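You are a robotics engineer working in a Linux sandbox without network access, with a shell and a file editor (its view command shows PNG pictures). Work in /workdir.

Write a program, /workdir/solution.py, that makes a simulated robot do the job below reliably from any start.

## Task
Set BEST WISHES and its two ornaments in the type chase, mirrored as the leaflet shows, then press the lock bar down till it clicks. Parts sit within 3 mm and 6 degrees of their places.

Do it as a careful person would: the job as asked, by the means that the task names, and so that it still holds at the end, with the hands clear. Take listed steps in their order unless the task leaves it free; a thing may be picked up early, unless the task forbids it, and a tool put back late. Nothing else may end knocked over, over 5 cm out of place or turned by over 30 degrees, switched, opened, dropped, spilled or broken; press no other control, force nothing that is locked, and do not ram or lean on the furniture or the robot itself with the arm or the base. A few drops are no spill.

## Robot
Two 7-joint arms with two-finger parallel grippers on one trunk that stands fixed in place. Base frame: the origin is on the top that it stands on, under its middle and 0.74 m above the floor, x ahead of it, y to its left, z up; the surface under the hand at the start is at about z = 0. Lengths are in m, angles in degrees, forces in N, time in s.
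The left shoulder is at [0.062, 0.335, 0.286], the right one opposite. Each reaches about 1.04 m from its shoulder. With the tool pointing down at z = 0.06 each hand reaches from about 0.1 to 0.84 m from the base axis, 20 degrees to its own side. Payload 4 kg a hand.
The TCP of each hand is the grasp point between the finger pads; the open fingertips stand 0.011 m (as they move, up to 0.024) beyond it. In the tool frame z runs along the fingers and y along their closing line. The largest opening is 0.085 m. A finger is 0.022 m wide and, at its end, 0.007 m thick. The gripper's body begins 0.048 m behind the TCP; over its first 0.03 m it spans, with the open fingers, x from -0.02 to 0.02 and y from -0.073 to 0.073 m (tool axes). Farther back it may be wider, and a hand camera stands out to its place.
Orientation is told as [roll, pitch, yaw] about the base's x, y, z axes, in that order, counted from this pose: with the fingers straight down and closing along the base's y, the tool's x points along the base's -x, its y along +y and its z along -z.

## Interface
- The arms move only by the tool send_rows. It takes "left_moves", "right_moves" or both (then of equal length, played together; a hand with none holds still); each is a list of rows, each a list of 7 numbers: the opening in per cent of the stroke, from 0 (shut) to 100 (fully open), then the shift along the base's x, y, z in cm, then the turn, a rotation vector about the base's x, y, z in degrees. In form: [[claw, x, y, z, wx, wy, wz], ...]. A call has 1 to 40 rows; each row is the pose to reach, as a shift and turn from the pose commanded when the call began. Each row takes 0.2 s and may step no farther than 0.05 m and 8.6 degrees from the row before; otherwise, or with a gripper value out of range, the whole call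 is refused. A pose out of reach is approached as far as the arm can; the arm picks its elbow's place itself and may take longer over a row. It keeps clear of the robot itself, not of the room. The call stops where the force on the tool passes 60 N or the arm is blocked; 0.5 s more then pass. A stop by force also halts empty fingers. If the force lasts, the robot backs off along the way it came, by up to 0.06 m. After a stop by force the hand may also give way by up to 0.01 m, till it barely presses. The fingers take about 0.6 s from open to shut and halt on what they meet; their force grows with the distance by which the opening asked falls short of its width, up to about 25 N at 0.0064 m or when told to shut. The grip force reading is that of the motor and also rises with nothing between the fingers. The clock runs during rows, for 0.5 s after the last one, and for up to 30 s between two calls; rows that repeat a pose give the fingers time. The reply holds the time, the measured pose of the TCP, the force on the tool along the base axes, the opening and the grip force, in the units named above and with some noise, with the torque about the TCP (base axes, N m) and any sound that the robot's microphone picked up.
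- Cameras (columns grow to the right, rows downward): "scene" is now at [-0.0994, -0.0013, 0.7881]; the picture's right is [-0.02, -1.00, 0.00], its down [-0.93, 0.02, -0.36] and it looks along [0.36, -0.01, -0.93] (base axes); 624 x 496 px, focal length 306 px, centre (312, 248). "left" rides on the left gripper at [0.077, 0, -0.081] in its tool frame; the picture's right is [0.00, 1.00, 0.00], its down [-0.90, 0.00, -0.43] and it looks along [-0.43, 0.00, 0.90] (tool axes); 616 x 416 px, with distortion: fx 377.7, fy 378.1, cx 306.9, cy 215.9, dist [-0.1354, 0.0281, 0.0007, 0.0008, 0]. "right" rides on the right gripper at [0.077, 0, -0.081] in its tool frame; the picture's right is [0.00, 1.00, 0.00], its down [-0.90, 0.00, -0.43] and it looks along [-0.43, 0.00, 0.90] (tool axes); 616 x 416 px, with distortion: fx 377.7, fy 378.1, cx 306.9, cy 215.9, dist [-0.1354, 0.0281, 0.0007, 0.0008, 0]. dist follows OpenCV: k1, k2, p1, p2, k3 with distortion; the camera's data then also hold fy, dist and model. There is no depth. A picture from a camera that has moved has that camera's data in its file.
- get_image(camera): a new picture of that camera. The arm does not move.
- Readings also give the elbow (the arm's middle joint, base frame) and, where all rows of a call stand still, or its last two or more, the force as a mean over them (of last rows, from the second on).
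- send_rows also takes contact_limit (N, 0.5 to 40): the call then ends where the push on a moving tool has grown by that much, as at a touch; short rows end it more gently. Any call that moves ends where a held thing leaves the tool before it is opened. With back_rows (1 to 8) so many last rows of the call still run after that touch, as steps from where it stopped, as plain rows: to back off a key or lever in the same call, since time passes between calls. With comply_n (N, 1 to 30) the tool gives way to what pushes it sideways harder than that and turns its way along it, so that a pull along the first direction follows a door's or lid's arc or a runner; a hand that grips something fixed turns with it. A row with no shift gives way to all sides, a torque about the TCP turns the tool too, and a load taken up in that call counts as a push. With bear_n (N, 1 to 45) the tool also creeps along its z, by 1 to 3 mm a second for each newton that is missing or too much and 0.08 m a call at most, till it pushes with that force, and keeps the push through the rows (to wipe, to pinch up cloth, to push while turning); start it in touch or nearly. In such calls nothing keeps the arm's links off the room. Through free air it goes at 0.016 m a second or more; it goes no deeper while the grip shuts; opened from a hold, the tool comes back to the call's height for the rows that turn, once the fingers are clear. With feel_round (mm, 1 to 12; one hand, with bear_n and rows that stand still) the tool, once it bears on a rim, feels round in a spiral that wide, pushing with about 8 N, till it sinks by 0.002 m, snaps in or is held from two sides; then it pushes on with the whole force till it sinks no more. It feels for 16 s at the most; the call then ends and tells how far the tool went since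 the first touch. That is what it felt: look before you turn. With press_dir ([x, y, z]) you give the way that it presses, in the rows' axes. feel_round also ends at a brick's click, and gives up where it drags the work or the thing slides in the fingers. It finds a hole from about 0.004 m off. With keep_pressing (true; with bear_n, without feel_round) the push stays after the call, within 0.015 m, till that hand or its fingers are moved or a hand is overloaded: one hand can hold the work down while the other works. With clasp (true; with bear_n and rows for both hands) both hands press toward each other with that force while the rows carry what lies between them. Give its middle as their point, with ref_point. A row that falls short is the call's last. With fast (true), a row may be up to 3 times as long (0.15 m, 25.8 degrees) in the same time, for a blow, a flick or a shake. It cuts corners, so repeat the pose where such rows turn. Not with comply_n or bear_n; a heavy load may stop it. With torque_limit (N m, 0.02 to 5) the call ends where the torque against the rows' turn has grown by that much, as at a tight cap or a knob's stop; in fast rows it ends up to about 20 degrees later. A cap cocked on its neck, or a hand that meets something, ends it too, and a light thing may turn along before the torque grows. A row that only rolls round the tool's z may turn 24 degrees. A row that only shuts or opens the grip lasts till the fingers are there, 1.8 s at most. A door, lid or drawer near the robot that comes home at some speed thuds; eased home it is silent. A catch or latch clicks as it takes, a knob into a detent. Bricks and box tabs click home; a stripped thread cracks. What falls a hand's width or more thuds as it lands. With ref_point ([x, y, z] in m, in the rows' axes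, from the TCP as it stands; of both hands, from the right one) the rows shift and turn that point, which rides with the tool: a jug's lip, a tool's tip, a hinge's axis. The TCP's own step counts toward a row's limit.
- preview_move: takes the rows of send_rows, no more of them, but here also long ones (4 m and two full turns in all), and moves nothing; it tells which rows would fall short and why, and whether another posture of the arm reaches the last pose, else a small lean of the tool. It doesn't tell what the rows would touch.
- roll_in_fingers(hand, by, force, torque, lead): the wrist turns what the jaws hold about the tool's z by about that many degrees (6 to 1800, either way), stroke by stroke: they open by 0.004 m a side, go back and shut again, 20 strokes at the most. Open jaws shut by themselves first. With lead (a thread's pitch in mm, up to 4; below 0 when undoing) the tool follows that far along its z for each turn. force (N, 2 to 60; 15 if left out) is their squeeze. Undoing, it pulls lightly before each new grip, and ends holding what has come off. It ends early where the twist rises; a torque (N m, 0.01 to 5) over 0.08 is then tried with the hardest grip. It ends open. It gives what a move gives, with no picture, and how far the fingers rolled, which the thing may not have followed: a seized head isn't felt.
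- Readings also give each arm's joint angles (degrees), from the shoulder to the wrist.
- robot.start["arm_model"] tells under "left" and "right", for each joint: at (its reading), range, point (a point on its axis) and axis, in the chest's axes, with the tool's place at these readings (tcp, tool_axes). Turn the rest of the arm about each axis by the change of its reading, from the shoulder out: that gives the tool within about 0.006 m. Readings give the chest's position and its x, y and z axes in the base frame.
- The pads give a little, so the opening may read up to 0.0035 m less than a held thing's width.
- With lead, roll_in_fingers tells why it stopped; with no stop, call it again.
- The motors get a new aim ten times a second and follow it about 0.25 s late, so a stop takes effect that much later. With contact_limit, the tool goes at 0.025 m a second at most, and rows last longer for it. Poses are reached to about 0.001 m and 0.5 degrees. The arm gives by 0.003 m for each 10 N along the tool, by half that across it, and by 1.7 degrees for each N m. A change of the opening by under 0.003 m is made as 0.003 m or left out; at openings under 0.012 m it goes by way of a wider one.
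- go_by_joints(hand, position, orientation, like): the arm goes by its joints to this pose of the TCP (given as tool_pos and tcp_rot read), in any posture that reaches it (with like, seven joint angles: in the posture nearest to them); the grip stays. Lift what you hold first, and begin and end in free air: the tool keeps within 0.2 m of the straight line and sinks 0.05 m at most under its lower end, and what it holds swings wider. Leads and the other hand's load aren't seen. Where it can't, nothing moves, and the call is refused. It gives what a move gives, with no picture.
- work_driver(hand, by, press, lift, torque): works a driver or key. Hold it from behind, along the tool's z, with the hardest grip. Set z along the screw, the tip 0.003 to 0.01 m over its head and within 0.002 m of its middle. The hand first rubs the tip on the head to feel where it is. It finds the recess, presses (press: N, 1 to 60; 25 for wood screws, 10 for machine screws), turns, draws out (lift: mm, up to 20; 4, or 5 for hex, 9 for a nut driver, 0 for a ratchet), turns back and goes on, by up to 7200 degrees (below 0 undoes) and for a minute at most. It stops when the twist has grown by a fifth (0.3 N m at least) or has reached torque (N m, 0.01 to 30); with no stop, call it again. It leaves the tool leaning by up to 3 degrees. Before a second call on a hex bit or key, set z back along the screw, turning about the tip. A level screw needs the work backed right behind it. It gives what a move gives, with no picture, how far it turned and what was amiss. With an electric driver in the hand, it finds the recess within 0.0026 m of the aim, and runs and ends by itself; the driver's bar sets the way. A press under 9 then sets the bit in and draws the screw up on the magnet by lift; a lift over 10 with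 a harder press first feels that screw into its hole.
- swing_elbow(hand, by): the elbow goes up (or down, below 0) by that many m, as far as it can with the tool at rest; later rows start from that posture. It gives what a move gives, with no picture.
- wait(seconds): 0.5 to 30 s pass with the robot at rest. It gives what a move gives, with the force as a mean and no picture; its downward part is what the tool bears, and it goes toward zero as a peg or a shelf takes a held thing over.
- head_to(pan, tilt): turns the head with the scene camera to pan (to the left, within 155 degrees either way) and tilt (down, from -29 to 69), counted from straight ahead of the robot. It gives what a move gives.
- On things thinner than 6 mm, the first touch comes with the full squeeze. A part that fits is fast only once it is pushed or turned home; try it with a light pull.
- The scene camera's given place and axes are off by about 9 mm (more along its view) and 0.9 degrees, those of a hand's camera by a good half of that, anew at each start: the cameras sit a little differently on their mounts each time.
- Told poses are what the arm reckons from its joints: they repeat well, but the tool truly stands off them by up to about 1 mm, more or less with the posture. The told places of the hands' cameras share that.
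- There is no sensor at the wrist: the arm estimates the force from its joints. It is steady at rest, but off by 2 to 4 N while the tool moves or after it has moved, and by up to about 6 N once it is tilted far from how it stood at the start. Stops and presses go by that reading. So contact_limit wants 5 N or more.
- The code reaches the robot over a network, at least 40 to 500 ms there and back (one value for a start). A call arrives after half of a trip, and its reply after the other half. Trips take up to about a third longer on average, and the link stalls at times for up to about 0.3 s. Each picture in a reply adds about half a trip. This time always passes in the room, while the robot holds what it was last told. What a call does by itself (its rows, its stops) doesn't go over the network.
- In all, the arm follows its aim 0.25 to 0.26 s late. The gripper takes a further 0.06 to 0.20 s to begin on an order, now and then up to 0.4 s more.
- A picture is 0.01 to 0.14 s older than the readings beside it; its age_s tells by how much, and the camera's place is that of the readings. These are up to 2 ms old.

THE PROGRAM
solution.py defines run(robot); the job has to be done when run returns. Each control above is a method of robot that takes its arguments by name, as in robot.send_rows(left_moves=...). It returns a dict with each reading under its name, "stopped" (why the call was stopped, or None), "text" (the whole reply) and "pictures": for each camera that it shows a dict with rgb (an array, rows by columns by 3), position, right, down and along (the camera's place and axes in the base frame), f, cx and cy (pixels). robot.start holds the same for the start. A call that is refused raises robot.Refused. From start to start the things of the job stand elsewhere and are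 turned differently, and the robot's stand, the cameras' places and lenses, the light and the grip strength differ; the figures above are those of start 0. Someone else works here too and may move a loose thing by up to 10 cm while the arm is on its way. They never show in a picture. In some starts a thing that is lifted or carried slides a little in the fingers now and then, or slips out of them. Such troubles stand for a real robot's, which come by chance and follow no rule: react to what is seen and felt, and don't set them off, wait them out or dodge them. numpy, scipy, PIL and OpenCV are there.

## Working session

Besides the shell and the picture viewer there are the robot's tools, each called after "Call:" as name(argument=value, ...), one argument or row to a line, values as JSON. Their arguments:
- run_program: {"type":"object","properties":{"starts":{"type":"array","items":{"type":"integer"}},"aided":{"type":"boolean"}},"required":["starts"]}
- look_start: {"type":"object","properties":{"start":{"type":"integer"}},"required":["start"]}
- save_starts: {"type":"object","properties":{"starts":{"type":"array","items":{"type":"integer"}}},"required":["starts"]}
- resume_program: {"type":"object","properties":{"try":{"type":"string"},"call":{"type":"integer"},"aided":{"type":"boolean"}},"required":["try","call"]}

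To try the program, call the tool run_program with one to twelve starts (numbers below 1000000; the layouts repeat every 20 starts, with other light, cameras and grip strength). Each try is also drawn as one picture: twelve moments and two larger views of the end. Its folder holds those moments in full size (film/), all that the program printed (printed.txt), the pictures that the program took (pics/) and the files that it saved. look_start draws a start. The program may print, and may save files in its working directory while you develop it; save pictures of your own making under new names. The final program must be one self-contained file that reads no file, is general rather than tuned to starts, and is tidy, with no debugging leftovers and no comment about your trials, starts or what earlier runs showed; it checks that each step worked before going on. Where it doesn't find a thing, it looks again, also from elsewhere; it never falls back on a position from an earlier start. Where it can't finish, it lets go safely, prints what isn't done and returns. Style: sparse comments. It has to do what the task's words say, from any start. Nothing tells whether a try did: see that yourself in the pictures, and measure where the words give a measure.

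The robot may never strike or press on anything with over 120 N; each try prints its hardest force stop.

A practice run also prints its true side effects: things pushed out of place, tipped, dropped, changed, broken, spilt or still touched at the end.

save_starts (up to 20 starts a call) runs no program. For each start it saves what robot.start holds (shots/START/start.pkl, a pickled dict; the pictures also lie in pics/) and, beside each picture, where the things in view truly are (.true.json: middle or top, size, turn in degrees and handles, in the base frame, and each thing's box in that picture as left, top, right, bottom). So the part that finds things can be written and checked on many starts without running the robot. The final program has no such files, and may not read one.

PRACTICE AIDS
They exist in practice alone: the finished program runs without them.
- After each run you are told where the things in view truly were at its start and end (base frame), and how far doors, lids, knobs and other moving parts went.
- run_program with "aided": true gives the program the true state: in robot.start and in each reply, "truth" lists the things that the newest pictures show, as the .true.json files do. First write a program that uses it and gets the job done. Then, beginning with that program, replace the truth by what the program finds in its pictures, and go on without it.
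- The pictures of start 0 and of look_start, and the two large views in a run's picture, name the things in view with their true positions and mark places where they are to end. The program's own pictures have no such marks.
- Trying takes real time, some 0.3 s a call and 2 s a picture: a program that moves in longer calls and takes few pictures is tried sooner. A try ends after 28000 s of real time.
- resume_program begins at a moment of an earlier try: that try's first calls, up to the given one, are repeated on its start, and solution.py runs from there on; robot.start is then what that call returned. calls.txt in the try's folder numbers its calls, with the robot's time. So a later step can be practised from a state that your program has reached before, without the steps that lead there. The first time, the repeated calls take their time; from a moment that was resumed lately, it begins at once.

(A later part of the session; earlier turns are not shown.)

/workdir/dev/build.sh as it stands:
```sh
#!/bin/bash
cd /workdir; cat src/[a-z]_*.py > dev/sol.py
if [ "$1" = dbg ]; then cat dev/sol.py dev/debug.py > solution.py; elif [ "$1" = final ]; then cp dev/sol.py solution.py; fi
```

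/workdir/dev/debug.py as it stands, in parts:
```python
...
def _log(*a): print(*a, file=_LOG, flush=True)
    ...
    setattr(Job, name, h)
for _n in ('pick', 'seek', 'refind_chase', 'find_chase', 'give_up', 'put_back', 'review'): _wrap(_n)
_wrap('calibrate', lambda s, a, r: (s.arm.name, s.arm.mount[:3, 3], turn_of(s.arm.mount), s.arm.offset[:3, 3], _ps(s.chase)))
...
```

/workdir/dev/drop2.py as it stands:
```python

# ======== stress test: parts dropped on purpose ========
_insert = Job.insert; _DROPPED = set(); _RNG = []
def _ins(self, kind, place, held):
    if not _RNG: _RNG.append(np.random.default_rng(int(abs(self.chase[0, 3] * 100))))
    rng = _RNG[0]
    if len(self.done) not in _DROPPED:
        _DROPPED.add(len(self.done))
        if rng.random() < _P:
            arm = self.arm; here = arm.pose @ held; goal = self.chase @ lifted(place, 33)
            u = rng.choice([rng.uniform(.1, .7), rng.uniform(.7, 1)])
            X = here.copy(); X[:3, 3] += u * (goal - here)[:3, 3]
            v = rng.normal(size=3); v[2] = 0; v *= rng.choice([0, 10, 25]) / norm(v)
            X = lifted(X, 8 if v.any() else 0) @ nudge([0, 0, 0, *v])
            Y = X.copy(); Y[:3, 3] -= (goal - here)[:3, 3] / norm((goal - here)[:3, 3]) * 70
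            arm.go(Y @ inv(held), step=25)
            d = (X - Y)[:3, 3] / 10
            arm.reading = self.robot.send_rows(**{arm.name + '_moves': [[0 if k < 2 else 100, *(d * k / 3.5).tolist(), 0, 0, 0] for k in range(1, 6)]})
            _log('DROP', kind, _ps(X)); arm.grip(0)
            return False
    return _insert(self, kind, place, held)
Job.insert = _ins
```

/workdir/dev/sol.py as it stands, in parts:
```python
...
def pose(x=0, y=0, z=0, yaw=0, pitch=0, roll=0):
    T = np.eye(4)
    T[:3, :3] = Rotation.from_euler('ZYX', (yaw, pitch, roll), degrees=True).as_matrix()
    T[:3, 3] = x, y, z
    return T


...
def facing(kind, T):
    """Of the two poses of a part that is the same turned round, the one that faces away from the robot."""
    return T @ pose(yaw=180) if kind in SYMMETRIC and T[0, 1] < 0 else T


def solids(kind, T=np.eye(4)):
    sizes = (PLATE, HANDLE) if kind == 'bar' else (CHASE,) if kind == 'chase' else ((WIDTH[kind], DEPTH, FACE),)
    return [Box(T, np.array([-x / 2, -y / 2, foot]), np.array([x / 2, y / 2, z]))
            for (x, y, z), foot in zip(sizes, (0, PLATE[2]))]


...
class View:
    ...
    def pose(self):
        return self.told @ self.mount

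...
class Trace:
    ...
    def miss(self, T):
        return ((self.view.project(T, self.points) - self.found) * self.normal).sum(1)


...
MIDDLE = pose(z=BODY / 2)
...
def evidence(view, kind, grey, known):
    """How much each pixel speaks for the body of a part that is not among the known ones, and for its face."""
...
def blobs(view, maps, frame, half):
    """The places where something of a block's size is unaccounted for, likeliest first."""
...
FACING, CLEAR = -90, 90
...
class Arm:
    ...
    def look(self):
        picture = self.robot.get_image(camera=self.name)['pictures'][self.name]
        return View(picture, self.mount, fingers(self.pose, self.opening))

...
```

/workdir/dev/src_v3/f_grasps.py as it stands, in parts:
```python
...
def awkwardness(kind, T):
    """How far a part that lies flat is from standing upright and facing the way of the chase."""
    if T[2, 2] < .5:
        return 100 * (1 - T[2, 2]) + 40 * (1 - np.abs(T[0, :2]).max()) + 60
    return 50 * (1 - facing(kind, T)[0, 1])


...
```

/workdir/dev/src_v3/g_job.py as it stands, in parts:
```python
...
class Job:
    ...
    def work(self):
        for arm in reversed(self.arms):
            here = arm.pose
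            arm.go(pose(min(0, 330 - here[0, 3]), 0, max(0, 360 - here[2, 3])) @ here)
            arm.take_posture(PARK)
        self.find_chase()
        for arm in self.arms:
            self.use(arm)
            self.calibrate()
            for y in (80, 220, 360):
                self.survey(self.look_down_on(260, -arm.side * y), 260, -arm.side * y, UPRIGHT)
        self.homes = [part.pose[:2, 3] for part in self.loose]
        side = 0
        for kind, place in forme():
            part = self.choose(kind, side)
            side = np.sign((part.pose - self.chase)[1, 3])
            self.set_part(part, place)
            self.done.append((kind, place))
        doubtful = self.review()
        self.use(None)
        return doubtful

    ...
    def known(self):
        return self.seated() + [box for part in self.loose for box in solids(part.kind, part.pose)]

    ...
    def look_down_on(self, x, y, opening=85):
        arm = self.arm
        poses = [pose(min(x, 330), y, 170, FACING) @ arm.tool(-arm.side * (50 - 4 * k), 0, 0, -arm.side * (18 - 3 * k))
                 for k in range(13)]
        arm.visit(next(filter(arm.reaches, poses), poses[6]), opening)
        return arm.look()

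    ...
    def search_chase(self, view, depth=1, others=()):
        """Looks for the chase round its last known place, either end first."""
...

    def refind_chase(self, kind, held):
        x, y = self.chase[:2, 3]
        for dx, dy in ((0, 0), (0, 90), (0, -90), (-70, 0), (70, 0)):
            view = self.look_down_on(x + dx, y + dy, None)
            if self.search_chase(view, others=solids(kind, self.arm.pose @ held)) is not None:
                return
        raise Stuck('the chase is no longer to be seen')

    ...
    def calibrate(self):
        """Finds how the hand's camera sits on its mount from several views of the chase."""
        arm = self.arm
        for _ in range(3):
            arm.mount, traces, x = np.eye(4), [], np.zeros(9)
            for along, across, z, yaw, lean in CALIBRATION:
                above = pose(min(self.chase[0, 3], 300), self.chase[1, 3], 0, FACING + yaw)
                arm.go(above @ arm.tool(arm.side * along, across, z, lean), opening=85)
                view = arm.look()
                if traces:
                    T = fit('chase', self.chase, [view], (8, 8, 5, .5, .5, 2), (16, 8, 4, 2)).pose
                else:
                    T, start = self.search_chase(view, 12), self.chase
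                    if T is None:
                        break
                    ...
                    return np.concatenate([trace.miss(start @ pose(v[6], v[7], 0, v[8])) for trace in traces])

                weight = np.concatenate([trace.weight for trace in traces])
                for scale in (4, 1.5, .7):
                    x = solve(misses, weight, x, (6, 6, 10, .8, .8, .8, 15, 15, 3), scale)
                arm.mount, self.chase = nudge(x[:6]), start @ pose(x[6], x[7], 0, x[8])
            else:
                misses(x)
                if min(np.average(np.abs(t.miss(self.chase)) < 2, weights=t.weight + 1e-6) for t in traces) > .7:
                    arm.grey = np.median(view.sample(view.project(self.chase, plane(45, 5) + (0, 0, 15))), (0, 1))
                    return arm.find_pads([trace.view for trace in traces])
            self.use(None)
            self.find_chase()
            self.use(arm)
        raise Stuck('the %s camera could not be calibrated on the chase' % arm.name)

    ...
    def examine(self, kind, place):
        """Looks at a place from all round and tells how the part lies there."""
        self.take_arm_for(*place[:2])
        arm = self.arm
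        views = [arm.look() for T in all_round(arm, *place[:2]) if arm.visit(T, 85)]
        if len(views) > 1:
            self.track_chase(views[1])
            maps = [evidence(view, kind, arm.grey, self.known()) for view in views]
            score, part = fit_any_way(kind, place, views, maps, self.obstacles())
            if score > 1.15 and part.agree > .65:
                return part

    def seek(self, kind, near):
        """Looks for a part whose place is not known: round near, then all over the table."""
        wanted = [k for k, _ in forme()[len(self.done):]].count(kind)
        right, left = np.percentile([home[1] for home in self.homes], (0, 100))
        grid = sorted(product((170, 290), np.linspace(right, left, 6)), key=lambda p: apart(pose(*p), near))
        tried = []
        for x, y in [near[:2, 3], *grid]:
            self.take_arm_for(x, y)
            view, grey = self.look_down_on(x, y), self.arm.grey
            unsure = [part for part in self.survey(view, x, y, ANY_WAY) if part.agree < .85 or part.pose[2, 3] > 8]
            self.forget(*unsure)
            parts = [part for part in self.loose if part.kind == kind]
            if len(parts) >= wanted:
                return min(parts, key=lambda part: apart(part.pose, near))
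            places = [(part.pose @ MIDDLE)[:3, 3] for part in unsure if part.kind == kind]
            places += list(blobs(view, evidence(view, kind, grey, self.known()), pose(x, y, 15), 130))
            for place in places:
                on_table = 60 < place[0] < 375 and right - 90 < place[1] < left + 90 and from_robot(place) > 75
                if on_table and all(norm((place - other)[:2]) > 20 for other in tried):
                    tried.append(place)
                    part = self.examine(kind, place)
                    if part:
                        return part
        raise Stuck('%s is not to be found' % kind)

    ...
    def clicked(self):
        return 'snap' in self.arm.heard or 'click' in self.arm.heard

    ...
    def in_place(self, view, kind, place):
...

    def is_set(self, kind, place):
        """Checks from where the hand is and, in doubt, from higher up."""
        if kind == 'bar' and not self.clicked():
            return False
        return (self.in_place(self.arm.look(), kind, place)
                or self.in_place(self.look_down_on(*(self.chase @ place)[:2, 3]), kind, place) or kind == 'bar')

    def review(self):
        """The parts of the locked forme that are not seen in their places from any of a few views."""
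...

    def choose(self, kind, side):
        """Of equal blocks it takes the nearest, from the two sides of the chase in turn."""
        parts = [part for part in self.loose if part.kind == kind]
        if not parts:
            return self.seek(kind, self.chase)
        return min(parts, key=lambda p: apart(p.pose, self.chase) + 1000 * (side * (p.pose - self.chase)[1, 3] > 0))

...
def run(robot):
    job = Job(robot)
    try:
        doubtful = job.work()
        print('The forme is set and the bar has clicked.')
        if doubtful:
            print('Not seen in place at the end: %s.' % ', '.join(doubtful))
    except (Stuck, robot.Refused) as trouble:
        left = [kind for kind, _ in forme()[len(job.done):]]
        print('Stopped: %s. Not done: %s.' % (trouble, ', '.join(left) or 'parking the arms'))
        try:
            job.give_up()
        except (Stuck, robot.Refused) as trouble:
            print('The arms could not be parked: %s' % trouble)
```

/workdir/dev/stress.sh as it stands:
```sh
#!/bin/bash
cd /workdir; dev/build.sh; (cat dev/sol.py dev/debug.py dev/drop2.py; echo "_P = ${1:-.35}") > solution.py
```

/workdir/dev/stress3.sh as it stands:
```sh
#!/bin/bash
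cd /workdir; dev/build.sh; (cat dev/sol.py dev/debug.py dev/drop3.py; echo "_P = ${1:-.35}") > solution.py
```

Call:
run_program(
  starts=[0,2,5,7],
  aided=true,
)

```text
start 0: the program ran to its end; ended at 533 s after 344 calls; force stops 0; side effects: none; picture: runs/015_start0/film.png
truly, at the start (base frame, m): type chase middle [0.217, 0.145, 0.01], turned -98.0 degrees; heart ornament block middle [0.275, -0.125, 0.016], turned -90.0 degrees; letter t block middle [0.205, 0.357, 0.016], turned -90.0 degrees; letter s block middle [0.205, -0.23, 0.016], turned -90.0 degrees; letter e block middle [0.275, 0.303, 0.016], turned -90.0 degrees; letter b block middle [0.205, 0.411, 0.016], turned -90.0 degrees; daisy ornament block middle [0.275, -0.18, 0.016], turned -90.0 degrees; letter s block middle [0.275, 0.357, 0.016], turned -90.0 degrees; letter e block middle [0.275, -0.23, 0.016], turned -90.0 degrees; letter h block middle [0.205, -0.125, 0.016], turned -90.0 degrees; letter s block middle [0.275, 0.411, 0.016], turned -90.0 degrees; letter i block middle [0.205, 0.303, 0.016], turned -90.0 degrees; letter w block middle [0.205, -0.18, 0.016], turned -90.0 degrees; lock bar middle [0.24, -0.274, 0.02], turned -90.0 degrees; type leaflet middle [0.515, 0.066, 0.133], turned -98.0 degrees; linen tub middle [0.35, -0.47, 0.035], turned -90.0 degrees
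truly, at the end (base frame, m): type chase middle [0.217, 0.145, 0.01], turned -98.0 degrees; heart ornament block middle [0.248, 0.201, 0.022], turned -98.0 degrees; letter t block middle [0.246, 0.181, 0.022], turned -98.0 degrees; letter s block middle [0.243, 0.163, 0.022], turned -98.0 degrees; letter e block middle [0.24, 0.145, 0.022], turned -98.0 degrees; letter b block middle [0.237, 0.126, 0.022], turned -98.0 degrees; daisy ornament block middle [0.234, 0.105, 0.022], turned -98.0 degrees; letter s block middle [0.202, 0.209, 0.022], turned -98.0 degrees; letter e block middle [0.2, 0.191, 0.022], turned -98.0 degrees; letter h block middle [0.197, 0.171, 0.022], turned -98.0 degrees; letter s block middle [0.194, 0.151, 0.022], turned -98.0 degrees; letter i block middle [0.193, 0.135, 0.022], turned -98.0 degrees; letter w block middle [0.19, 0.114, 0.022], turned -98.0 degrees; lock bar middle [0.209, 0.084, 0.026], turned -98.0 degrees
The forme is set and the bar has clicked.

start 2: the program ran to its end; ended at 610 s after 325 calls; force stops 0; side effects: none; picture: runs/015_start2/film.png
truly, at the start (base frame, m): type chase middle [0.233, 0.049, 0.01], turned -104.0 degrees; heart ornament block middle [0.275, -0.225, 0.016], turned -90.0 degrees; letter t block middle [0.205, 0.257, 0.016], turned -90.0 degrees; letter s block middle [0.205, -0.33, 0.016], turned -90.0 degrees; letter e block middle [0.275, 0.203, 0.016], turned -90.0 degrees; letter b block middle [0.205, 0.311, 0.016], turned -90.0 degrees; daisy ornament block middle [0.275, -0.28, 0.016], turned -90.0 degrees; letter s block middle [0.275, 0.257, 0.016], turned -90.0 degrees; letter e block middle [0.275, -0.33, 0.016], turned -90.0 degrees; letter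 h block middle [0.205, -0.225, 0.016], turned -90.0 degrees; letter s block middle [0.275, 0.311, 0.016], turned -90.0 degrees; letter i block middle [0.205, 0.203, 0.016], turned -90.0 degrees; letter w block middle [0.205, -0.28, 0.016], turned -90.0 degrees; lock bar middle [0.24, -0.374, 0.02], turned -90.0 degrees; type leaflet middle [0.496, -0.028, 0.133], turned -85.0 degrees; linen tub middle [0.35, -0.57, 0.035], turned -90.0 degrees
truly, at the end (base frame, m): type chase middle [0.233, 0.049, 0.01], turned -104.0 degrees; heart ornament block middle [0.27, 0.102, 0.022], turned -104.0 degrees; letter t block middle [0.265, 0.083, 0.022], turned -104.0 degrees; letter s block middle [0.261, 0.064, 0.022], turned -104.0 degrees; letter e block middle [0.256, 0.047, 0.022], turned -104.0 degrees; letter b block middle [0.252, 0.028, 0.022], turned -104.0 degrees; daisy ornament block middle [0.247, 0.007, 0.022], turned -104.0 degrees; letter s block middle [0.345, 0.269, 0.012], turned -79.0 degrees; letter e block middle [0.345, -0.294, 0.012], turned -86.0 degrees; letter h block middle [0.205, -0.225, 0.016], turned -90.0 degrees; letter s block middle [0.227, 0.115, 0.022], turned -105.0 degrees; letter i block middle [0.205, 0.203, 0.016], turned -90.0 degrees; letter w block middle [0.205, -0.28, 0.016], turned -90.0 degrees; lock bar middle [0.24, -0.374, 0.02], turned -90.0 degrees
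Stopped: E is not to be found. Not done: E, H, S, I, W, bar.

start 5: the program ran to its end; ended at 550 s after 294 calls; force stops 0; side effects: none; picture: runs/015_start5/film.png
truly, at the start (base frame, m): type chase middle [0.226, 0.163, 0.01], turned -90.0 degrees; heart ornament block middle [0.275, -0.125, 0.016], turned -90.0 degrees; letter t block middle [0.205, 0.357, 0.016], turned -90.0 degrees; letter s block middle [0.205, -0.23, 0.016], turned -90.0 degrees; letter e block middle [0.275, 0.303, 0.016], turned -90.0 degrees; letter b block middle [0.205, 0.411, 0.016], turned -90.0 degrees; daisy ornament block middle [0.275, -0.18, 0.016], turned -90.0 degrees; letter s block middle [0.275, 0.357, 0.016], turned -90.0 degrees; letter e block middle [0.275, -0.23, 0.016], turned -90.0 degrees; letter h block middle [0.205, -0.125, 0.016], turned -90.0 degrees; letter s block middle [0.275, 0.411, 0.016], turned -90.0 degrees; letter i block middle [0.205, 0.303, 0.016], turned -90.0 degrees; letter w block middle [0.205, -0.18, 0.016], turned -90.0 degrees; lock bar middle [0.24, -0.274, 0.02], turned -90.0 degrees; type leaflet middle [0.521, 0.067, 0.133], turned -83.0 degrees; linen tub middle [0.35, -0.47, 0.035], turned -90.0 degrees
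truly, at the end (base frame, m): type chase middle [0.226, 0.163, 0.01], turned -90.0 degrees; heart ornament block middle [0.249, 0.223, 0.022], turned -90.0 degrees; letter t block middle [0.249, 0.203, 0.022], turned -90.0 degrees; letter s block middle [0.249, 0.184, 0.022], turned -90.0 degrees; letter e block middle [0.249, 0.166, 0.022], turned -90.0 degrees; letter b block middle [0.249, 0.147, 0.022], turned -90.0 degrees; daisy ornament block middle [0.248, 0.125, 0.022], turned -90.0 degrees; letter s block middle [0.203, 0.224, 0.022], turned -90.0 degrees; letter e block middle [0.203, 0.206, 0.022], turned -90.0 degrees; letter h block middle [0.203, 0.186, 0.022], turned -90.0 degrees; letter s block middle [0.203, 0.166, 0.022], turned -90.0 degrees; letter i block middle [0.203, 0.15, 0.022], turned -90.0 degrees; letter w block middle [0.203, 0.129, 0.022], turned -90.0 degrees; lock bar middle [0.225, 0.102, 0.026], turned -90.0 degrees
The forme is set and the bar has clicked.

start 7: the program ran to its end; ended at 520 s after 344 calls; force stops 0; side effects: none; picture: runs/015_start7/film.png
truly, at the start (base frame, m): type chase middle [0.242, 0.158, 0.01], turned -97.0 degrees; heart ornament block middle [0.275, -0.125, 0.016], turned -90.0 degrees; letter t block middle [0.205, 0.357, 0.016], turned -90.0 degrees; letter s block middle [0.205, -0.23, 0.016], turned -90.0 degrees; letter e block middle [0.275, 0.303, 0.016], turned -90.0 degrees; letter b block middle [0.205, 0.411, 0.016], turned -90.0 degrees; daisy ornament block middle [0.275, -0.18, 0.016], turned -90.0 degrees; letter s block middle [0.275, 0.357, 0.016], turned -90.0 degrees; letter e block middle [0.275, -0.23, 0.016], turned -90.0 degrees;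 letter h block middle [0.205, -0.125, 0.016], turned -90.0 degrees; letter s block middle [0.275, 0.411, 0.016], turned -90.0 degrees; letter i block middle [0.205, 0.303, 0.016], turned -90.0 degrees; letter w block middle [0.205, -0.18, 0.016], turned -90.0 degrees; lock bar middle [0.24, -0.274, 0.02], turned -90.0 degrees; type leaflet middle [0.49, 0.074, 0.133], turned -86.0 degrees; linen tub middle [0.35, -0.47, 0.035], turned -90.0 degrees
truly, at the end (base frame, m): type chase middle [0.242, 0.158, 0.01], turned -97.0 degrees; heart ornament block middle [0.272, 0.215, 0.022], turned -97.0 degrees; letter t block middle [0.27, 0.195, 0.022], turned -97.0 degrees; letter s block middle [0.268, 0.176, 0.022], turned -97.0 degrees; letter e block middle [0.265, 0.158, 0.022], turned -97.0 degrees; letter b block middle [0.263, 0.139, 0.022], turned -97.0 degrees; daisy ornament block middle [0.26, 0.118, 0.022], turned -97.0 degrees; letter s block middle [0.227, 0.221, 0.022], turned -97.0 degrees; letter e block middle [0.224, 0.203, 0.022], turned -97.0 degrees; letter h block middle [0.222, 0.184, 0.022], turned -97.0 degrees; letter s block middle [0.22, 0.163, 0.022], turned -97.0 degrees; letter i block middle [0.218, 0.147, 0.022], turned -97.0 degrees; letter w block middle [0.216, 0.127, 0.022], turned -97.0 degrees; lock bar middle [0.235, 0.097, 0.026], turned -97.0 degrees
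The forme is set and the bar has clicked.
```

```bash
cd /workdir; python - <<'E'
p='src/g_job.py'; s=open(p).read()
def rep(a,b):
    global s
    assert s.count(a)==1,(a,s.count(a))
    s=s.replace(a,b)
rep('''    def refind_chase(self, kind, held):
        x, y = self.chase[:2, 3]
        for dx, dy in ((0, 0), (0, 90), (0, -90), (-70, 0), (70, 0)):
            view = self.look_down_on(x + dx, y + dy, None)
            if self.search_chase(view, others=solids(kind, self.arm.pose @ held)) is not None:
                return
''','''    def refind_chase(self, kind=None, held=None):
        """Gives a view of the chase from higher up; the hand may be holding a part."""
        for shift in ((0, 0), (0, 90), (0, -90), (-70, 0), (70, 0)):
            view = self.look_down_on(*self.chase[:2, 3] + shift, None if kind else 85)
            if self.search_chase(view, others=solids(kind, self.arm.pose @ held) if kind else ()) is not None:
                return view
''')
a=s.index("    def is_set("); b=s.index("    def choose(")
s=s[:a]+'''    def unconfirmed(self, parts):
        """The kinds of those parts that are not seen in their places from any of a few views."""
        for shift in (None, (-25, -40), (25, 40)):
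            if parts:
                view = self.look_down_on(*self.chase[:2, 3] + shift) if shift else self.refind_chase()
                parts = [(kind, place) for kind, place in parts if not self.in_place(view, kind, place)]
        return [kind for kind, _ in parts]

    def is_set(self, kind, place):
        if kind == 'bar':
            return self.clicked()
        return self.in_place(self.arm.look(), kind, place) or not self.unconfirmed([(kind, place)])

'''+s[b:]
rep("doubtful = self.review()","doubtful = self.unconfirmed(self.done)")
rep("above = pose(min(self.chase[0, 3], 300), self.chase[1, 3], 0, FACING + yaw)","above = pose(np.clip(self.chase[0, 3], 200, 300), self.chase[1, 3], 0, FACING + yaw)")
rep('''                if min(np.average(np.abs(t.miss(self.chase)) < 2, weights=t.weight + 1e-6) for t in traces) > .7:
''','''                shares = [np.average(np.abs(t.miss(self.chase)) < 2, weights=t.weight + 1e-6)
                          for t in traces if t.count > 20]
                if len(shares) > 4 and min(shares) > .7:
''')
rep("if score > 1.15 and part.agree > .65:","if score > 1.15 and part.agree > (.8 if part.pose[2, 2] > .9 else .6):")
rep('''    except (Stuck, robot.Refused) as trouble:
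        left =''','''    except Exception as trouble:
        left =''')
open(p,'w').write(s)
p='dev/debug.py'; s=open(p).read()
rep("'put_back', 'review')","'put_back', 'unconfirmed')")
s+='''
_give = Job.give_up
def _gu(self):
    import traceback; _log(traceback.format_exc()); return _give(self)
Job.give_up = _gu
'''
open(p,'w').write(s)
E
dev/build.sh; awk 'length>120' src/*.py; for d in runs/015_start*; do echo == $d; grep -E "^(DROP|EXAMINE|SEEK|SURVEY .+|GIVE|REFIND|PUT_BACK|real)" $d/log.txt | tail -n +7| cut -c1-200; done
```

```text
== runs/015_start0
DROP moved S (205.2 -229.9 4.3|-89.8 t0.0) -> (129.3 -176.1 0.0|-61.6 t0.0)
SEEK S
SURVEY S(129.6 -175.8 0.6|-61.7 t0.0)0.91
DROP moved E (274.8 305.1 5.1|-90.2 t0.0) -> (338.9 275.4 0.0|-56.5 t0.0)
SEEK E
SURVEY E(339.6 276.3 1.3|-57.3 t0.0)0.83
EXAMINE 40 E [339.6 276.3  11.8] 4 views (340.0 276.3 0.1|-56.5 t0.0) mid [340.  276.3  11.6] score 1.43 agree 0.81
real 288.6860809326172
== runs/015_start2
DROP moved daisy (274.0 -280.3 2.8|-90.1 t0.0) -> (344.0 -295.8 0.0|-97.7 t0.0)
SEEK daisy
SURVEY daisy(345.3 -296.9 -2.3|-98.4 t0.0)0.93
DROP moved S (274.7 256.5 4.0|-89.5 t0.0) -> (343.9 267.2 0.0|-78.9 t0.0)
SEEK S
SURVEY S(344.8 268.6 -0.9|-78.5 t0.0)0.93
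DROP moved E (274.1 -329.8 5.3|-90.9 t0.0) -> (344.3 -293.8 0.0|-87.4 t0.0)
SEEK E
SURVEY E(344.2 -293.5 -0.3|-86.6 t0.0)0.80
EXAMINE 56 E [ 344.2 -293.5   10.2] 4 views (339.0 -293.1 20.6|174.6 t147.8) mid [ 332.9 -293.5   10.9] score 1.08 agree 0.21
SURVEY E(344.3 -293.4 -0.9|-87.0 t0.0)0.80
SURVEY E(344.5 -294.3 -1.6|-86.6 t0.0)0.78
EXAMINE 69 E [324.  275.6  15. ] 4 views (334.7 298.9 15.9|-174.3 t100.7) mid [334.8 287.6  13.8] score 0.18 agree 0.22
EXAMINE 75 E [252.  348.5  15. ] 4 views (289.2 347.2 23.9|-119.1 t154.5) mid [288.7 352.2  13.5] score 0.99 agree 0.12
EXAMINE 79 E [306.  348.5  15. ] 4 views (322.0 361.5 13.9|-89.6 t110.7) mid [324.1 350.9   9.8] score 1.14 agree 0.03
EXAMINE 83 E [308.  378.5  15. ] 4 views (302.3 360.1 14.3|-89.7 t114.5) mid [302.5 349.7   9.6] score 1.33 agree 0.14
EXAMINE 87 E [354.  378.5  15. ] 4 views (322.6 340.1 14.4|99.1 t111.2) mid [320.7 350.7  10.3] score 1.21 agree 0.06
GIVE_UP
real 359.2358236312866
== runs/015_start5
SURVEY E(337.4 271.2 0.8|-97.4 t0.0)0.87
real 277.08761191368103
== runs/015_start7
SURVEY heart(342.2 -114.7 0.1|-93.0 t0.0)0.98
SEEK E
SURVEY E(227.6 344.1 1.4|-87.8 t0.0)0.93
DROP moved daisy (275.0 -180.0 2.8|-90.4 t0.0) -> (343.5 -176.9 0.0|-120.2 t0.0)
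SEEK daisy
SURVEY daisy(343.2 -178.0 -1.6|-120.8 t0.0)0.90
DROP moved W (205.1 -179.3 2.1|-90.5 t0.0) -> (133.3 -113.1 0.0|-64.5 t0.0)
SEEK W
SURVEY W(133.7 -113.7 -0.2|-64.8 t0.0)0.93
real 286.75812697410583
```

```bash
cd /workdir; python - <<'E'
p='src/g_job.py'; s=open(p).read()
def rep(a,b):
    global s
    assert s.count(a)==1,(a,s.count(a))
    s=s.replace(a,b)
rep('''            places = [(part.pose @ MIDDLE)[:3, 3] for part in unsure if part.kind == kind]
            places += list(blobs(view, evidence(view, kind, grey, self.known()), pose(x, y, 15), 130))
            for place in places:
''','''            places = [((part.pose @ MIDDLE)[:3, 3], part if part.agree > .68 and part.pose[2, 3] < 8 else None)
                      for part in unsure if part.kind == kind]
            places += [(p, None) for p in blobs(view, evidence(view, kind, grey, self.known()), pose(x, y, 15), 130)]
            for place, upright in places:
''')
rep('''                    part = self.examine(kind, place)
''','''                    part = self.examine(kind, place) or upright
''')
open(p,'w').write(s)
E
dev/stress3.sh .55; awk 'length>120' src/*.py; grep -n -A25 "TRUTH\|DROP" runs/015_start7/log.txt | grep -E "TRUTH|DROP|SEEK|PICK" | head -40
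```

```text
70:DROP moved heart (275.8 -124.6 3.4|-90.4 t0.0) -> (342.6 -113.5 0.0|-93.2 t0.0)
72-SEEK heart
76:   TRUTH heart ornament block [ 342. -115.   12.] foot 0.0 yaw -93.0 tilt 0
80-PICK heart(342.2 -114.7 0.1|-93.0 t0.0)
90:   TRUTH heart ornament block [271. 206.  54.] foot 42.0 yaw -98.0 tilt 1
96:   TRUTH heart ornament block [271. 208.  35.] foot 23.0 yaw -98.0 tilt 1
105:   TRUTH heart ornament block [272. 215.  22.] foot 10.0 yaw -97.0 tilt 0
109-PICK T(206.2 358.3 4.4|-90.3 t0.0)
119:   TRUTH letter t block [268. 188.  55.] foot 43.0 yaw -97.0 tilt 1
125:   TRUTH letter t block [269. 188.  36.] foot 24.0 yaw -97.0 tilt 0
134:   TRUTH letter t block [270. 195.  22.] foot 10.0 yaw -97.0 tilt 0
139-PICK S(205.1 -229.6 2.8|-90.6 t0.0)
149:   TRUTH letter s block [267. 171.  55.] foot 44.0 yaw -97.0 tilt 0
155:   TRUTH letter s block [266. 169.  35.] foot 23.0 yaw -97.0 tilt 0
165:   TRUTH letter s block [268. 176.  22.] foot 10.0 yaw -97.0 tilt 0
170-PICK E(276.4 303.9 3.3|-89.8 t0.0)
173:   TRUTH letter e block [227. 342.  16.] foot 4.0 yaw -88.0 tilt 0
175-SEEK E
180-PICK E(227.6 344.1 1.4|-87.8 t0.0)
190:   TRUTH letter e block [264. 151.  55.] foot 43.0 yaw -97.0 tilt 0
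196:   TRUTH letter e block [265. 151.  35.] foot 23.0 yaw -98.0 tilt 0
205:   TRUTH letter e block [265. 158.  22.] foot 10.0 yaw -97.0 tilt 0
209-PICK B(206.0 412.6 2.7|-90.2 t0.0)
219:   TRUTH letter b block [263. 133.  54.] foot 43.0 yaw -97.0 tilt 0
225:   TRUTH letter b block [262. 132.  35.] foot 23.0 yaw -97.0 tilt 0
234:   TRUTH letter b block [263. 139.  22.] foot 10.0 yaw -97.0 tilt 0
238-PICK daisy(275.0 -180.0 2.8|-90.4 t0.0)
250:DROP moved daisy (275.0 -180.0 2.8|-90.4 t0.0) -> (343.5 -176.9 0.0|-120.2 t0.0)
252-SEEK daisy
256:   TRUTH daisy ornament block [ 342. -178.   12.] foot 0.0 yaw -121.0 tilt 0
259-PICK daisy(343.2 -178.0 -1.6|-120.8 t0.0)
269:   TRUTH daisy ornament block [260. 112.  54.] foot 43.0 yaw -97.0 tilt 0
275:   TRUTH daisy ornament block [260. 112.  36.] foot 24.0 yaw -97.0 tilt 1
284:   TRUTH daisy ornament block [260. 118.  22.] foot 10.0 yaw -97.0 tilt 0
289-PICK S(276.3 358.0 4.3|-90.2 t0.0)
299:   TRUTH letter s block [225. 213.  55.] foot 43.0 yaw -97.0 tilt 0
305:   TRUTH letter s block [226. 216.  36.] foot 24.0 yaw -97.0 tilt 0
314:   TRUTH letter s block [227. 221.  22.] foot 10.0 yaw -97.0 tilt 0
318-PICK E(275.3 -229.7 5.0|-90.0 t0.0)
328:   TRUTH letter e block [223. 197.  55.] foot 43.0 yaw -97.0 tilt 1
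```

Call:
run_program(
  starts=[2,4,11,13,18],
  aided=true,
)

```text
start 2: the program ran to its end; ended at 549 s after 338 calls; force stops 0; side effects: none; picture: runs/016_start2/film.png
truly, at the start (base frame, m): type chase middle [0.233, 0.049, 0.01], turned -104.0 degrees; heart ornament block middle [0.275, -0.225, 0.016], turned -90.0 degrees; letter t block middle [0.205, 0.257, 0.016], turned -90.0 degrees; letter s block middle [0.205, -0.33, 0.016], turned -90.0 degrees; letter e block middle [0.275, 0.203, 0.016], turned -90.0 degrees; letter b block middle [0.205, 0.311, 0.016], turned -90.0 degrees; daisy ornament block middle [0.275, -0.28, 0.016], turned -90.0 degrees; letter s block middle [0.275, 0.257, 0.016], turned -90.0 degrees; letter e block middle [0.275, -0.33, 0.016], turned -90.0 degrees; letter h block middle [0.205, -0.225, 0.016], turned -90.0 degrees; letter s block middle [0.275, 0.311, 0.016], turned -90.0 degrees; letter i block middle [0.205, 0.203, 0.016], turned -90.0 degrees; letter w block middle [0.205, -0.28, 0.016], turned -90.0 degrees; lock bar middle [0.24, -0.374, 0.02], turned -90.0 degrees; type leaflet middle [0.496, -0.028, 0.133], turned -85.0 degrees; linen tub middle [0.35, -0.57, 0.035], turned -90.0 degrees
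truly, at the end (base frame, m): type chase middle [0.233, 0.049, 0.01], turned -104.0 degrees; heart ornament block middle [0.271, 0.102, 0.022], turned -104.0 degrees; letter t block middle [0.266, 0.083, 0.022], turned -104.0 degrees; letter s block middle [0.261, 0.064, 0.022], turned -104.0 degrees; letter e block middle [0.256, 0.047, 0.022], turned -104.0 degrees; letter b block middle [0.252, 0.028, 0.022], turned -104.0 degrees; daisy ornament block middle [0.247, 0.007, 0.022], turned -104.0 degrees; letter s block middle [0.212, 0.058, 0.022], turned -105.0 degrees; letter e block middle [0.222, 0.097, 0.022], turned -104.0 degrees; letter h block middle [0.217, 0.078, 0.022], turned -104.0 degrees; letter s block middle [0.227, 0.115, 0.022], turned -104.0 degrees; letter i block middle [0.208, 0.042, 0.022], turned -105.0 degrees; letter w block middle [0.203, 0.022, 0.022], turned -105.0 degrees; lock bar middle [0.218, -0.01, 0.026], turned -104.0 degrees
The forme is set and the bar has clicked.

start 4: the program ran to its end; ended at 630 s after 340 calls; force stops 0; side effects: none; picture: runs/016_start4/film.png
truly, at the start (base frame, m): type chase middle [0.255, 0.099, 0.01], turned -86.0 degrees; heart ornament block middle [0.319, -0.174, 0.016], turned -88.0 degrees; letter t block middle [0.255, 0.307, 0.016], turned -90.0 degrees; letter s block middle [0.252, -0.281, 0.016], turned -88.0 degrees; letter e block middle [0.325, 0.253, 0.016], turned -90.0 degrees; letter b block middle [0.255, 0.361, 0.016], turned -90.0 degrees; daisy ornament block middle [0.321, -0.229, 0.016], turned -88.0 degrees; letter s block middle [0.325, 0.307, 0.016], turned -90.0 degrees; letter e block middle [0.322, -0.279, 0.016], turned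 -88.0 degrees; letter h block middle [0.249, -0.177, 0.016], turned -88.0 degrees; letter s block middle [0.325, 0.361, 0.016], turned -90.0 degrees; letter i block middle [0.255, 0.253, 0.016], turned -90.0 degrees; letter w block middle [0.251, -0.232, 0.016], turned -88.0 degrees; lock bar middle [0.289, -0.324, 0.02], turned -88.0 degrees; type leaflet middle [0.57, 0.0, 0.133], turned -89.0 degrees; cream napkin middle [0.363, -0.531, 0.028], its own corners [[0.467, -0.483, 0.015], [0.466, -0.555, 0.005], [0.266, -0.599, 0.049], [0.332, -0.457, 0.005]], 28% lying open
truly, at the end (base frame, m): type chase middle [0.255, 0.099, 0.01], turned -86.0 degrees; heart ornament block middle [0.274, 0.161, 0.022], turned -86.0 degrees; letter t block middle [0.275, 0.141, 0.022], turned -86.0 degrees; letter s block middle [0.276, 0.122, 0.022], turned -86.0 degrees; letter e block middle [0.277, 0.104, 0.022], turned -86.0 degrees; letter b block middle [0.279, 0.085, 0.022], turned -86.0 degrees; daisy ornament block middle [0.28, 0.063, 0.022], turned -86.0 degrees; letter s block middle [0.227, 0.159, 0.022], turned -86.0 degrees; letter e block middle [0.229, 0.14, 0.022], turned -86.0 degrees; letter h block middle [0.231, 0.121, 0.022], turned -86.0 degrees; letter s block middle [0.232, 0.1, 0.022], turned -86.0 degrees; letter i block middle [0.233, 0.084, 0.022], turned -86.0 degrees; letter w block middle [0.235, 0.063, 0.022], turned -86.0 degrees; lock bar middle [0.259, 0.038, 0.026], turned -86.0 degrees
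The forme is set and the bar has clicked.

start 11: the program ran to its end; ended at 691 s after 423 calls; force stops 0; side effects: none; picture: runs/016_start11/film.png
truly, at the start (base frame, m): type chase middle [0.268, 0.09, 0.01], turned -82.0 degrees; heart ornament block middle [0.325, -0.175, 0.016], turned -90.0 degrees; letter t block middle [0.255, 0.307, 0.016], turned -90.0 degrees; letter s block middle [0.255, -0.28, 0.016], turned -90.0 degrees; letter e block middle [0.325, 0.253, 0.016], turned -90.0 degrees; letter b block middle [0.255, 0.361, 0.016], turned -90.0 degrees; daisy ornament block middle [0.325, -0.23, 0.016], turned -90.0 degrees; letter s block middle [0.325, 0.307, 0.016], turned -90.0 degrees; letter e block middle [0.325, -0.28, 0.016], turned -90.0 degrees; letter h block middle [0.255, -0.175, 0.016], turned -90.0 degrees; letter s block middle [0.325, 0.361, 0.016], turned -90.0 degrees; letter i block middle [0.255, 0.253, 0.016], turned -90.0 degrees; letter w block middle [0.255, -0.23, 0.016], turned -90.0 degrees; lock bar middle [0.29, -0.324, 0.02], turned -90.0 degrees; type leaflet middle [0.551, -0.006, 0.133], turned -98.0 degrees; linen tub middle [0.4, -0.52, 0.035], turned -90.0 degrees
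truly, at the end (base frame, m): type chase middle [0.268, 0.09, 0.01], turned -82.0 degrees; heart ornament block middle [0.283, 0.153, 0.022], turned -82.0 degrees; letter t block middle [0.285, 0.133, 0.022], turned -82.0 degrees; letter s block middle [0.288, 0.115, 0.022], turned -82.0 degrees; letter e block middle [0.291, 0.097, 0.022], turned -82.0 degrees; letter b block middle [0.294, 0.078, 0.022], turned -82.0 degrees; daisy ornament block middle [0.297, 0.057, 0.022], turned 98.0 degrees; letter s block middle [0.236, 0.148, 0.022], turned -82.0 degrees; letter e block middle [0.239, 0.13, 0.022], turned -82.0 degrees; letter h block middle [0.242, 0.11, 0.022], turned -82.0 degrees; letter s block middle [0.245, 0.09, 0.022], turned -82.0 degrees; letter i block middle [0.247, 0.074, 0.022], turned -82.0 degrees; letter w block middle [0.25, 0.053, 0.022], turned -82.0 degrees; lock bar middle [0.277, 0.03, 0.026], turned 99.0 degrees
The forme is set and the bar has clicked.

start 13: the program ran to its end; ended at 609 s after 375 calls; force stops 0; side effects: none; picture: runs/016_start13/film.png
truly, at the start (base frame, m): type chase middle [0.212, 0.103, 0.01], turned -86.0 degrees; heart ornament block middle [0.27, -0.178, 0.016], turned -90.0 degrees; letter t block middle [0.202, 0.302, 0.016], turned -92.0 degrees; letter s block middle [0.201, -0.284, 0.016], turned -90.0 degrees; letter e block middle [0.271, 0.246, 0.016], turned -92.0 degrees; letter b block middle [0.204, 0.356, 0.016], turned -92.0 degrees; daisy ornament block middle [0.271, -0.233, 0.016], turned -90.0 degrees; letter s block middle [0.272, 0.3, 0.016], turned -92.0 degrees; letter e block middle [0.271, -0.283, 0.016], turned -90.0 degrees; letter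 h block middle [0.2, -0.179, 0.016], turned -90.0 degrees; letter s block middle [0.274, 0.354, 0.016], turned -92.0 degrees; letter i block middle [0.201, 0.248, 0.016], turned -92.0 degrees; letter w block middle [0.201, -0.234, 0.016], turned -90.0 degrees; lock bar middle [0.237, -0.328, 0.02], turned -90.0 degrees; type leaflet middle [0.516, 0.016, 0.133], turned -86.0 degrees; linen tub middle [0.35, -0.52, 0.035], turned -90.0 degrees
truly, at the end (base frame, m): type chase middle [0.212, 0.103, 0.01], turned -86.0 degrees; heart ornament block middle [0.23, 0.164, 0.022], turned -86.0 degrees; letter t block middle [0.232, 0.144, 0.022], turned -86.0 degrees; letter s block middle [0.234, 0.126, 0.022], turned -86.0 degrees; letter e block middle [0.235, 0.107, 0.022], turned -86.0 degrees; letter b block middle [0.236, 0.088, 0.022], turned -86.0 degrees; daisy ornament block middle [0.237, 0.067, 0.022], turned -86.0 degrees; letter s block middle [0.185, 0.162, 0.022], turned -86.0 degrees; letter e block middle [0.186, 0.144, 0.022], turned -86.0 degrees; letter h block middle [0.187, 0.124, 0.022], turned -86.0 degrees; letter s block middle [0.189, 0.104, 0.022], turned -86.0 degrees; letter i block middle [0.19, 0.088, 0.022], turned -86.0 degrees; letter w block middle [0.191, 0.067, 0.022], turned -86.0 degrees; lock bar middle [0.216, 0.041, 0.026], turned -86.0 degrees
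The forme is set and the bar has clicked.

start 18: the program ran to its end; ended at 672 s after 407 calls; force stops 0; side effects: none; picture: runs/016_start18/film.png
truly, at the start (base frame, m): type chase middle [0.263, 0.11, 0.01], turned -95.0 degrees; heart ornament block middle [0.325, -0.175, 0.016], turned -90.0 degrees; letter t block middle [0.255, 0.307, 0.016], turned -90.0 degrees; letter s block middle [0.255, -0.28, 0.016], turned -90.0 degrees; letter e block middle [0.325, 0.253, 0.016], turned -90.0 degrees; letter b block middle [0.255, 0.361, 0.016], turned -90.0 degrees; daisy ornament block middle [0.325, -0.23, 0.016], turned -90.0 degrees; letter s block middle [0.325, 0.307, 0.016], turned -90.0 degrees; letter e block middle [0.325, -0.28, 0.016], turned -90.0 degrees; letter h block middle [0.255, -0.175, 0.016], turned -90.0 degrees; letter s block middle [0.325, 0.361, 0.016], turned -90.0 degrees; letter i block middle [0.255, 0.253, 0.016], turned -90.0 degrees; letter w block middle [0.255, -0.23, 0.016], turned -90.0 degrees; lock bar middle [0.29, -0.324, 0.02], turned -90.0 degrees; type leaflet middle [0.532, 0.02, 0.133], turned -101.0 degrees; linen tub middle [0.4, -0.52, 0.035], turned -90.0 degrees
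truly, at the end (base frame, m): type chase middle [0.263, 0.11, 0.01], turned -95.0 degrees; heart ornament block middle [0.292, 0.167, 0.022], turned -95.0 degrees; letter t block middle [0.29, 0.147, 0.022], turned -95.0 degrees; letter s block middle [0.288, 0.129, 0.022], turned -95.0 degrees; letter e block middle [0.286, 0.111, 0.022], turned -95.0 degrees; letter b block middle [0.284, 0.092, 0.022], turned -96.0 degrees; daisy ornament block middle [0.282, 0.07, 0.022], turned -96.0 degrees; letter s block middle [0.246, 0.173, 0.022], turned -95.0 degrees; letter e block middle [0.245, 0.155, 0.022], turned -95.0 degrees; letter h block middle [0.242, 0.135, 0.022], turned -95.0 degrees; letter s block middle [0.24, 0.115, 0.022], turned -95.0 degrees; letter i block middle [0.239, 0.099, 0.022], turned -95.0 degrees; letter w block middle [0.237, 0.078, 0.022], turned -95.0 degrees; lock bar middle [0.257, 0.049, 0.026], turned -95.0 degrees
The forme is set and the bar has clicked.
```

```bash
cd /workdir; for d in runs/016_start*; do echo == $d; grep -E "^(DROP|EXAMINE|SEEK|GIVE|REFIND|PUT_BACK|UNCONF|real)|ROUNDABOUT" $d/log.txt | cut -c1-200; done; grep -E "TRUTH (daisy|lock)|PICK (daisy|bar)" runs/016_start11/log.txt
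```

```text
== runs/016_start11
DROP moved heart (326.4 -175.1 1.2|-90.2 t0.0) -> (327.2 -100.7 0.0|-73.7 t0.0)
SEEK heart
DROP moved T (256.9 307.2 4.1|-89.8 t0.0) -> (174.6 256.7 0.0|-115.8 t0.0)
SEEK T
DROP moved S (255.9 -279.9 3.0|-89.5 t0.0) -> (181.6 -240.3 0.0|-65.3 t0.0)
SEEK S
DROP moved B (256.9 361.4 6.6|-89.7 t0.0) -> (192.9 283.3 0.0|-116.7 t0.0)
SEEK B
EXAMINE 44 B [193.1 284.5  10.6] 3 views (192.9 284.9 0.1|-116.4 t0.0) mid [192.9 284.9  11.6] score 1.39 agree 0.74
PUT_BACK
SEEK daisy
EXAMINE 53 daisy [305.3  39.9  16.7] 4 views (299.0 41.3 14.6|-82.9 t16.3) mid [302.2  40.7  25.6] score 2.23 agree 0.97
PLAN right span 22.4 opening 33.4 ROUNDABOUT (310.0 39.4 52.9|-171.5 t16.3) -> (230.0 -68.3 39.9|15.0 t0.0) part (230.0 -68.3 0.0|105.0 t0.0)
SEEK daisy
DROP moved I (256.9 253.5 3.3|-89.6 t0.0) -> (177.6 240.0 0.0|-99.5 t0.0)
SEEK I
DROP moved bar (290.8 -323.3 3.4|-89.6 t0.0) -> (195.0 -316.6 0.0|-84.8 t0.0)
SEEK bar
EXAMINE 91 bar [ 196.2 -317.5   14.1] 3 views (195.8 -318.0 7.9|-83.8 t14.3) mid [ 193.  -318.1   19.1] score 2.31 agree 1.00
PLAN left span 13.0 opening 29.0 ROUNDABOUT (192.7 -317.2 54.1|6.0 t5.9) -> (221.8 -70.4 45.6|-165.0 t20.0) part (230.0 -68.3 0.0|105.0 t0.0)
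SEEK bar
UNCONFIRMED
REFIND_CHASE
real 403.8401515483856
== runs/016_start13
DROP moved heart (270.8 -178.2 4.1|-89.6 t0.0) -> (316.4 -112.7 0.0|-69.8 t0.0)
SEEK heart
DROP moved E (270.9 247.3 3.9|-91.6 t0.0) -> (344.1 266.7 0.0|-84.9 t0.0)
SEEK E
EXAMINE 36 E [344.1 266.7   9.4] 4 views (329.8 262.4 22.9|-0.9 t180.0) mid [329.8 262.4  11.4] score 0.98 agree 0.28
DROP moved daisy (271.4 -233.5 3.8|-89.7 t0.0) -> (337.5 -160.1 0.0|-114.4 t0.0)
SEEK daisy
DROP moved E (271.9 -283.5 3.7|-89.8 t0.0) -> (342.9 -249.6 0.0|-90.5 t0.0)
SEEK E
EXAMINE 60 E [ 341.8 -249.7   10.7] 4 views (335.4 -253.8 18.1|-41.3 t118.8) mid [ 332.6 -244.1   12.5] score 0.97 agree 0.16
UNCONFIRMED
REFIND_CHASE
real 328.7799668312073
== runs/016_start18
SEEK heart
DROP moved heart (296.1 -167.2 3.4|-92.6 t0.0) -> (227.3 -109.6 0.0|-72.5 t0.0)
SEEK heart
DROP moved T (257.4 307.5 5.0|-90.0 t0.0) -> (186.3 265.1 0.0|-119.8 t0.0)
SEEK T
EXAMINE 30 T [187.9 267.2  11.5] 3 views (198.9 260.8 21.8|0.4 t180.0) mid [198.9 260.8  10.3] score 1.22 agree 0.14
DROP moved S (255.7 -280.0 3.3|-89.8 t0.0) -> (171.7 -222.6 0.0|-82.1 t0.0)
SEEK S
DROP moved H (255.4 -174.9 3.5|-89.5 t0.0) -> (301.5 -103.3 0.0|-59.6 t0.0)
SEEK H
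DROP moved I (257.2 253.3 4.4|-89.6 t0.0) -> (180.1 250.2 0.0|-93.6 t0.0)
SEEK I
EXAMINE 75 I [181.3 250.2  12.6] 3 views (207.6 248.5 4.4|-66.8 t90.0) mid [196.1 248.1   4.4] score 1.34 agree 0.25
DROP moved bar (290.4 -323.9 2.6|-89.8 t0.0) -> (200.5 -329.9 0.0|-60.3 t0.0)
SEEK bar
EXAMINE 88 bar [ 214.4 -317.9   15. ] 3 views (199.1 -330.4 9.0|-59.1 t16.0) mid [ 195.9 -330.4   20. ] score 2.12 agree 1.00
PLAN left span 21.8 opening 37.8 ROUNDABOUT (214.5 -316.8 34.2|-155.3 t37.3) -> (202.8 -62.8 30.1|-165.0 t40.0) part (181.8 -68.4 5.9|-75.0 t10.0)
SEEK bar
UNCONFIRMED
REFIND_CHASE
real 379.1349091529846
== runs/016_start2
DROP moved heart (273.0 -225.4 5.8|-90.0 t0.0) -> (294.5 -138.6 0.0|-92.9 t0.0)
SEEK heart
DROP moved S (274.6 256.7 3.6|-90.4 t0.0) -> (341.7 258.5 0.0|-85.3 t0.0)
SEEK S
DROP moved E (274.1 -329.7 4.8|-90.1 t0.0) -> (338.9 -262.4 0.0|-70.4 t0.0)
SEEK E
UNCONFIRMED
REFIND_CHASE
real 292.742338180542
== runs/016_start4
DROP moved heart (318.6 -174.3 2.3|-88.1 t0.0) -> (317.1 -107.1 0.0|-63.8 t0.0)
SEEK heart
DROP moved T (253.4 305.4 4.3|-89.8 t0.0) -> (178.3 242.8 0.0|-123.4 t0.0)
SEEK T
DROP moved I (253.5 251.6 2.4|-89.8 t0.0) -> (179.6 265.6 0.0|-97.4 t0.0)
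SEEK I
EXAMINE 66 I [180.7 265.7  12.6] 3 views (204.1 253.8 6.7|-69.1 t90.0) mid [192.6 253.8   6.7] score 1.95 agree 0.25
DROP moved W (250.1 -232.2 4.2|-88.2 t0.0) -> (164.0 -219.5 0.0|-70.5 t0.0)
SEEK W
UNCONFIRMED
REFIND_CHASE
real 326.616660118103
PICK daisy(326.3 -229.4 1.9|-90.3 t0.0)
   TRUTH daisy ornament block [300.  40.  26.] foot 10.0 yaw -83.0 tilt 16
PICK daisy(299.0 41.3 14.6|-82.9 t16.3)
   TRUTH daisy ornament block [231. -66.  12.] foot 0.0 yaw 105.0 tilt 0
PICK daisy(233.4 -65.4 3.6|-75.2 t0.0)
   TRUTH daisy ornament block [297.  49.  54.] foot 42.0 yaw 99.0 tilt 1
   TRUTH daisy ornament block [297.  50.  35.] foot 23.0 yaw 99.0 tilt 0
   TRUTH daisy ornament block [297.  57.  22.] foot 10.0 yaw 98.0 tilt 0
PICK bar(290.8 -323.3 3.4|-89.6 t0.0)
   TRUTH lock bar [ 191. -318.   24.] foot -1.0 yaw -84.0 tilt 14
PICK bar(195.8 -318.0 7.9|-83.8 t14.3)
   TRUTH lock bar [229. -69.  16.] foot 0.0 yaw 105.0 tilt 0
PICK bar(229.9 -68.4 0.9|-75.0 t0.0)
   TRUTH lock bar [276.  29.  56.] foot 39.0 yaw 99.0 tilt 2
   TRUTH lock bar [277.  30.  39.] foot 22.0 yaw 98.0 tilt 2
   TRUTH lock bar [277.  30.  26.] foot 10.0 yaw 99.0 tilt 0
```

```bash
cd /workdir; python - <<'E'
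p='src/f_grasps.py'; s=open(p).read()
a="    return 50 * (1 - facing(kind, T)[0, 1])\n"
assert a in s
s=s.replace(a,"    return 50 * (1 - facing(kind, T)[0, 1]) + 30 * (T[0, 1] < 0)\n")
open(p,'w').write(s)
p='dev/drop2.py'; s=open(p).read()
s=s.replace("if rng.random() < _P:","if rng.random() < _P or kind == 'bar':")
open(p,'w').write(s)
E
dev/stress.sh .2
```

```text
(no output)
```

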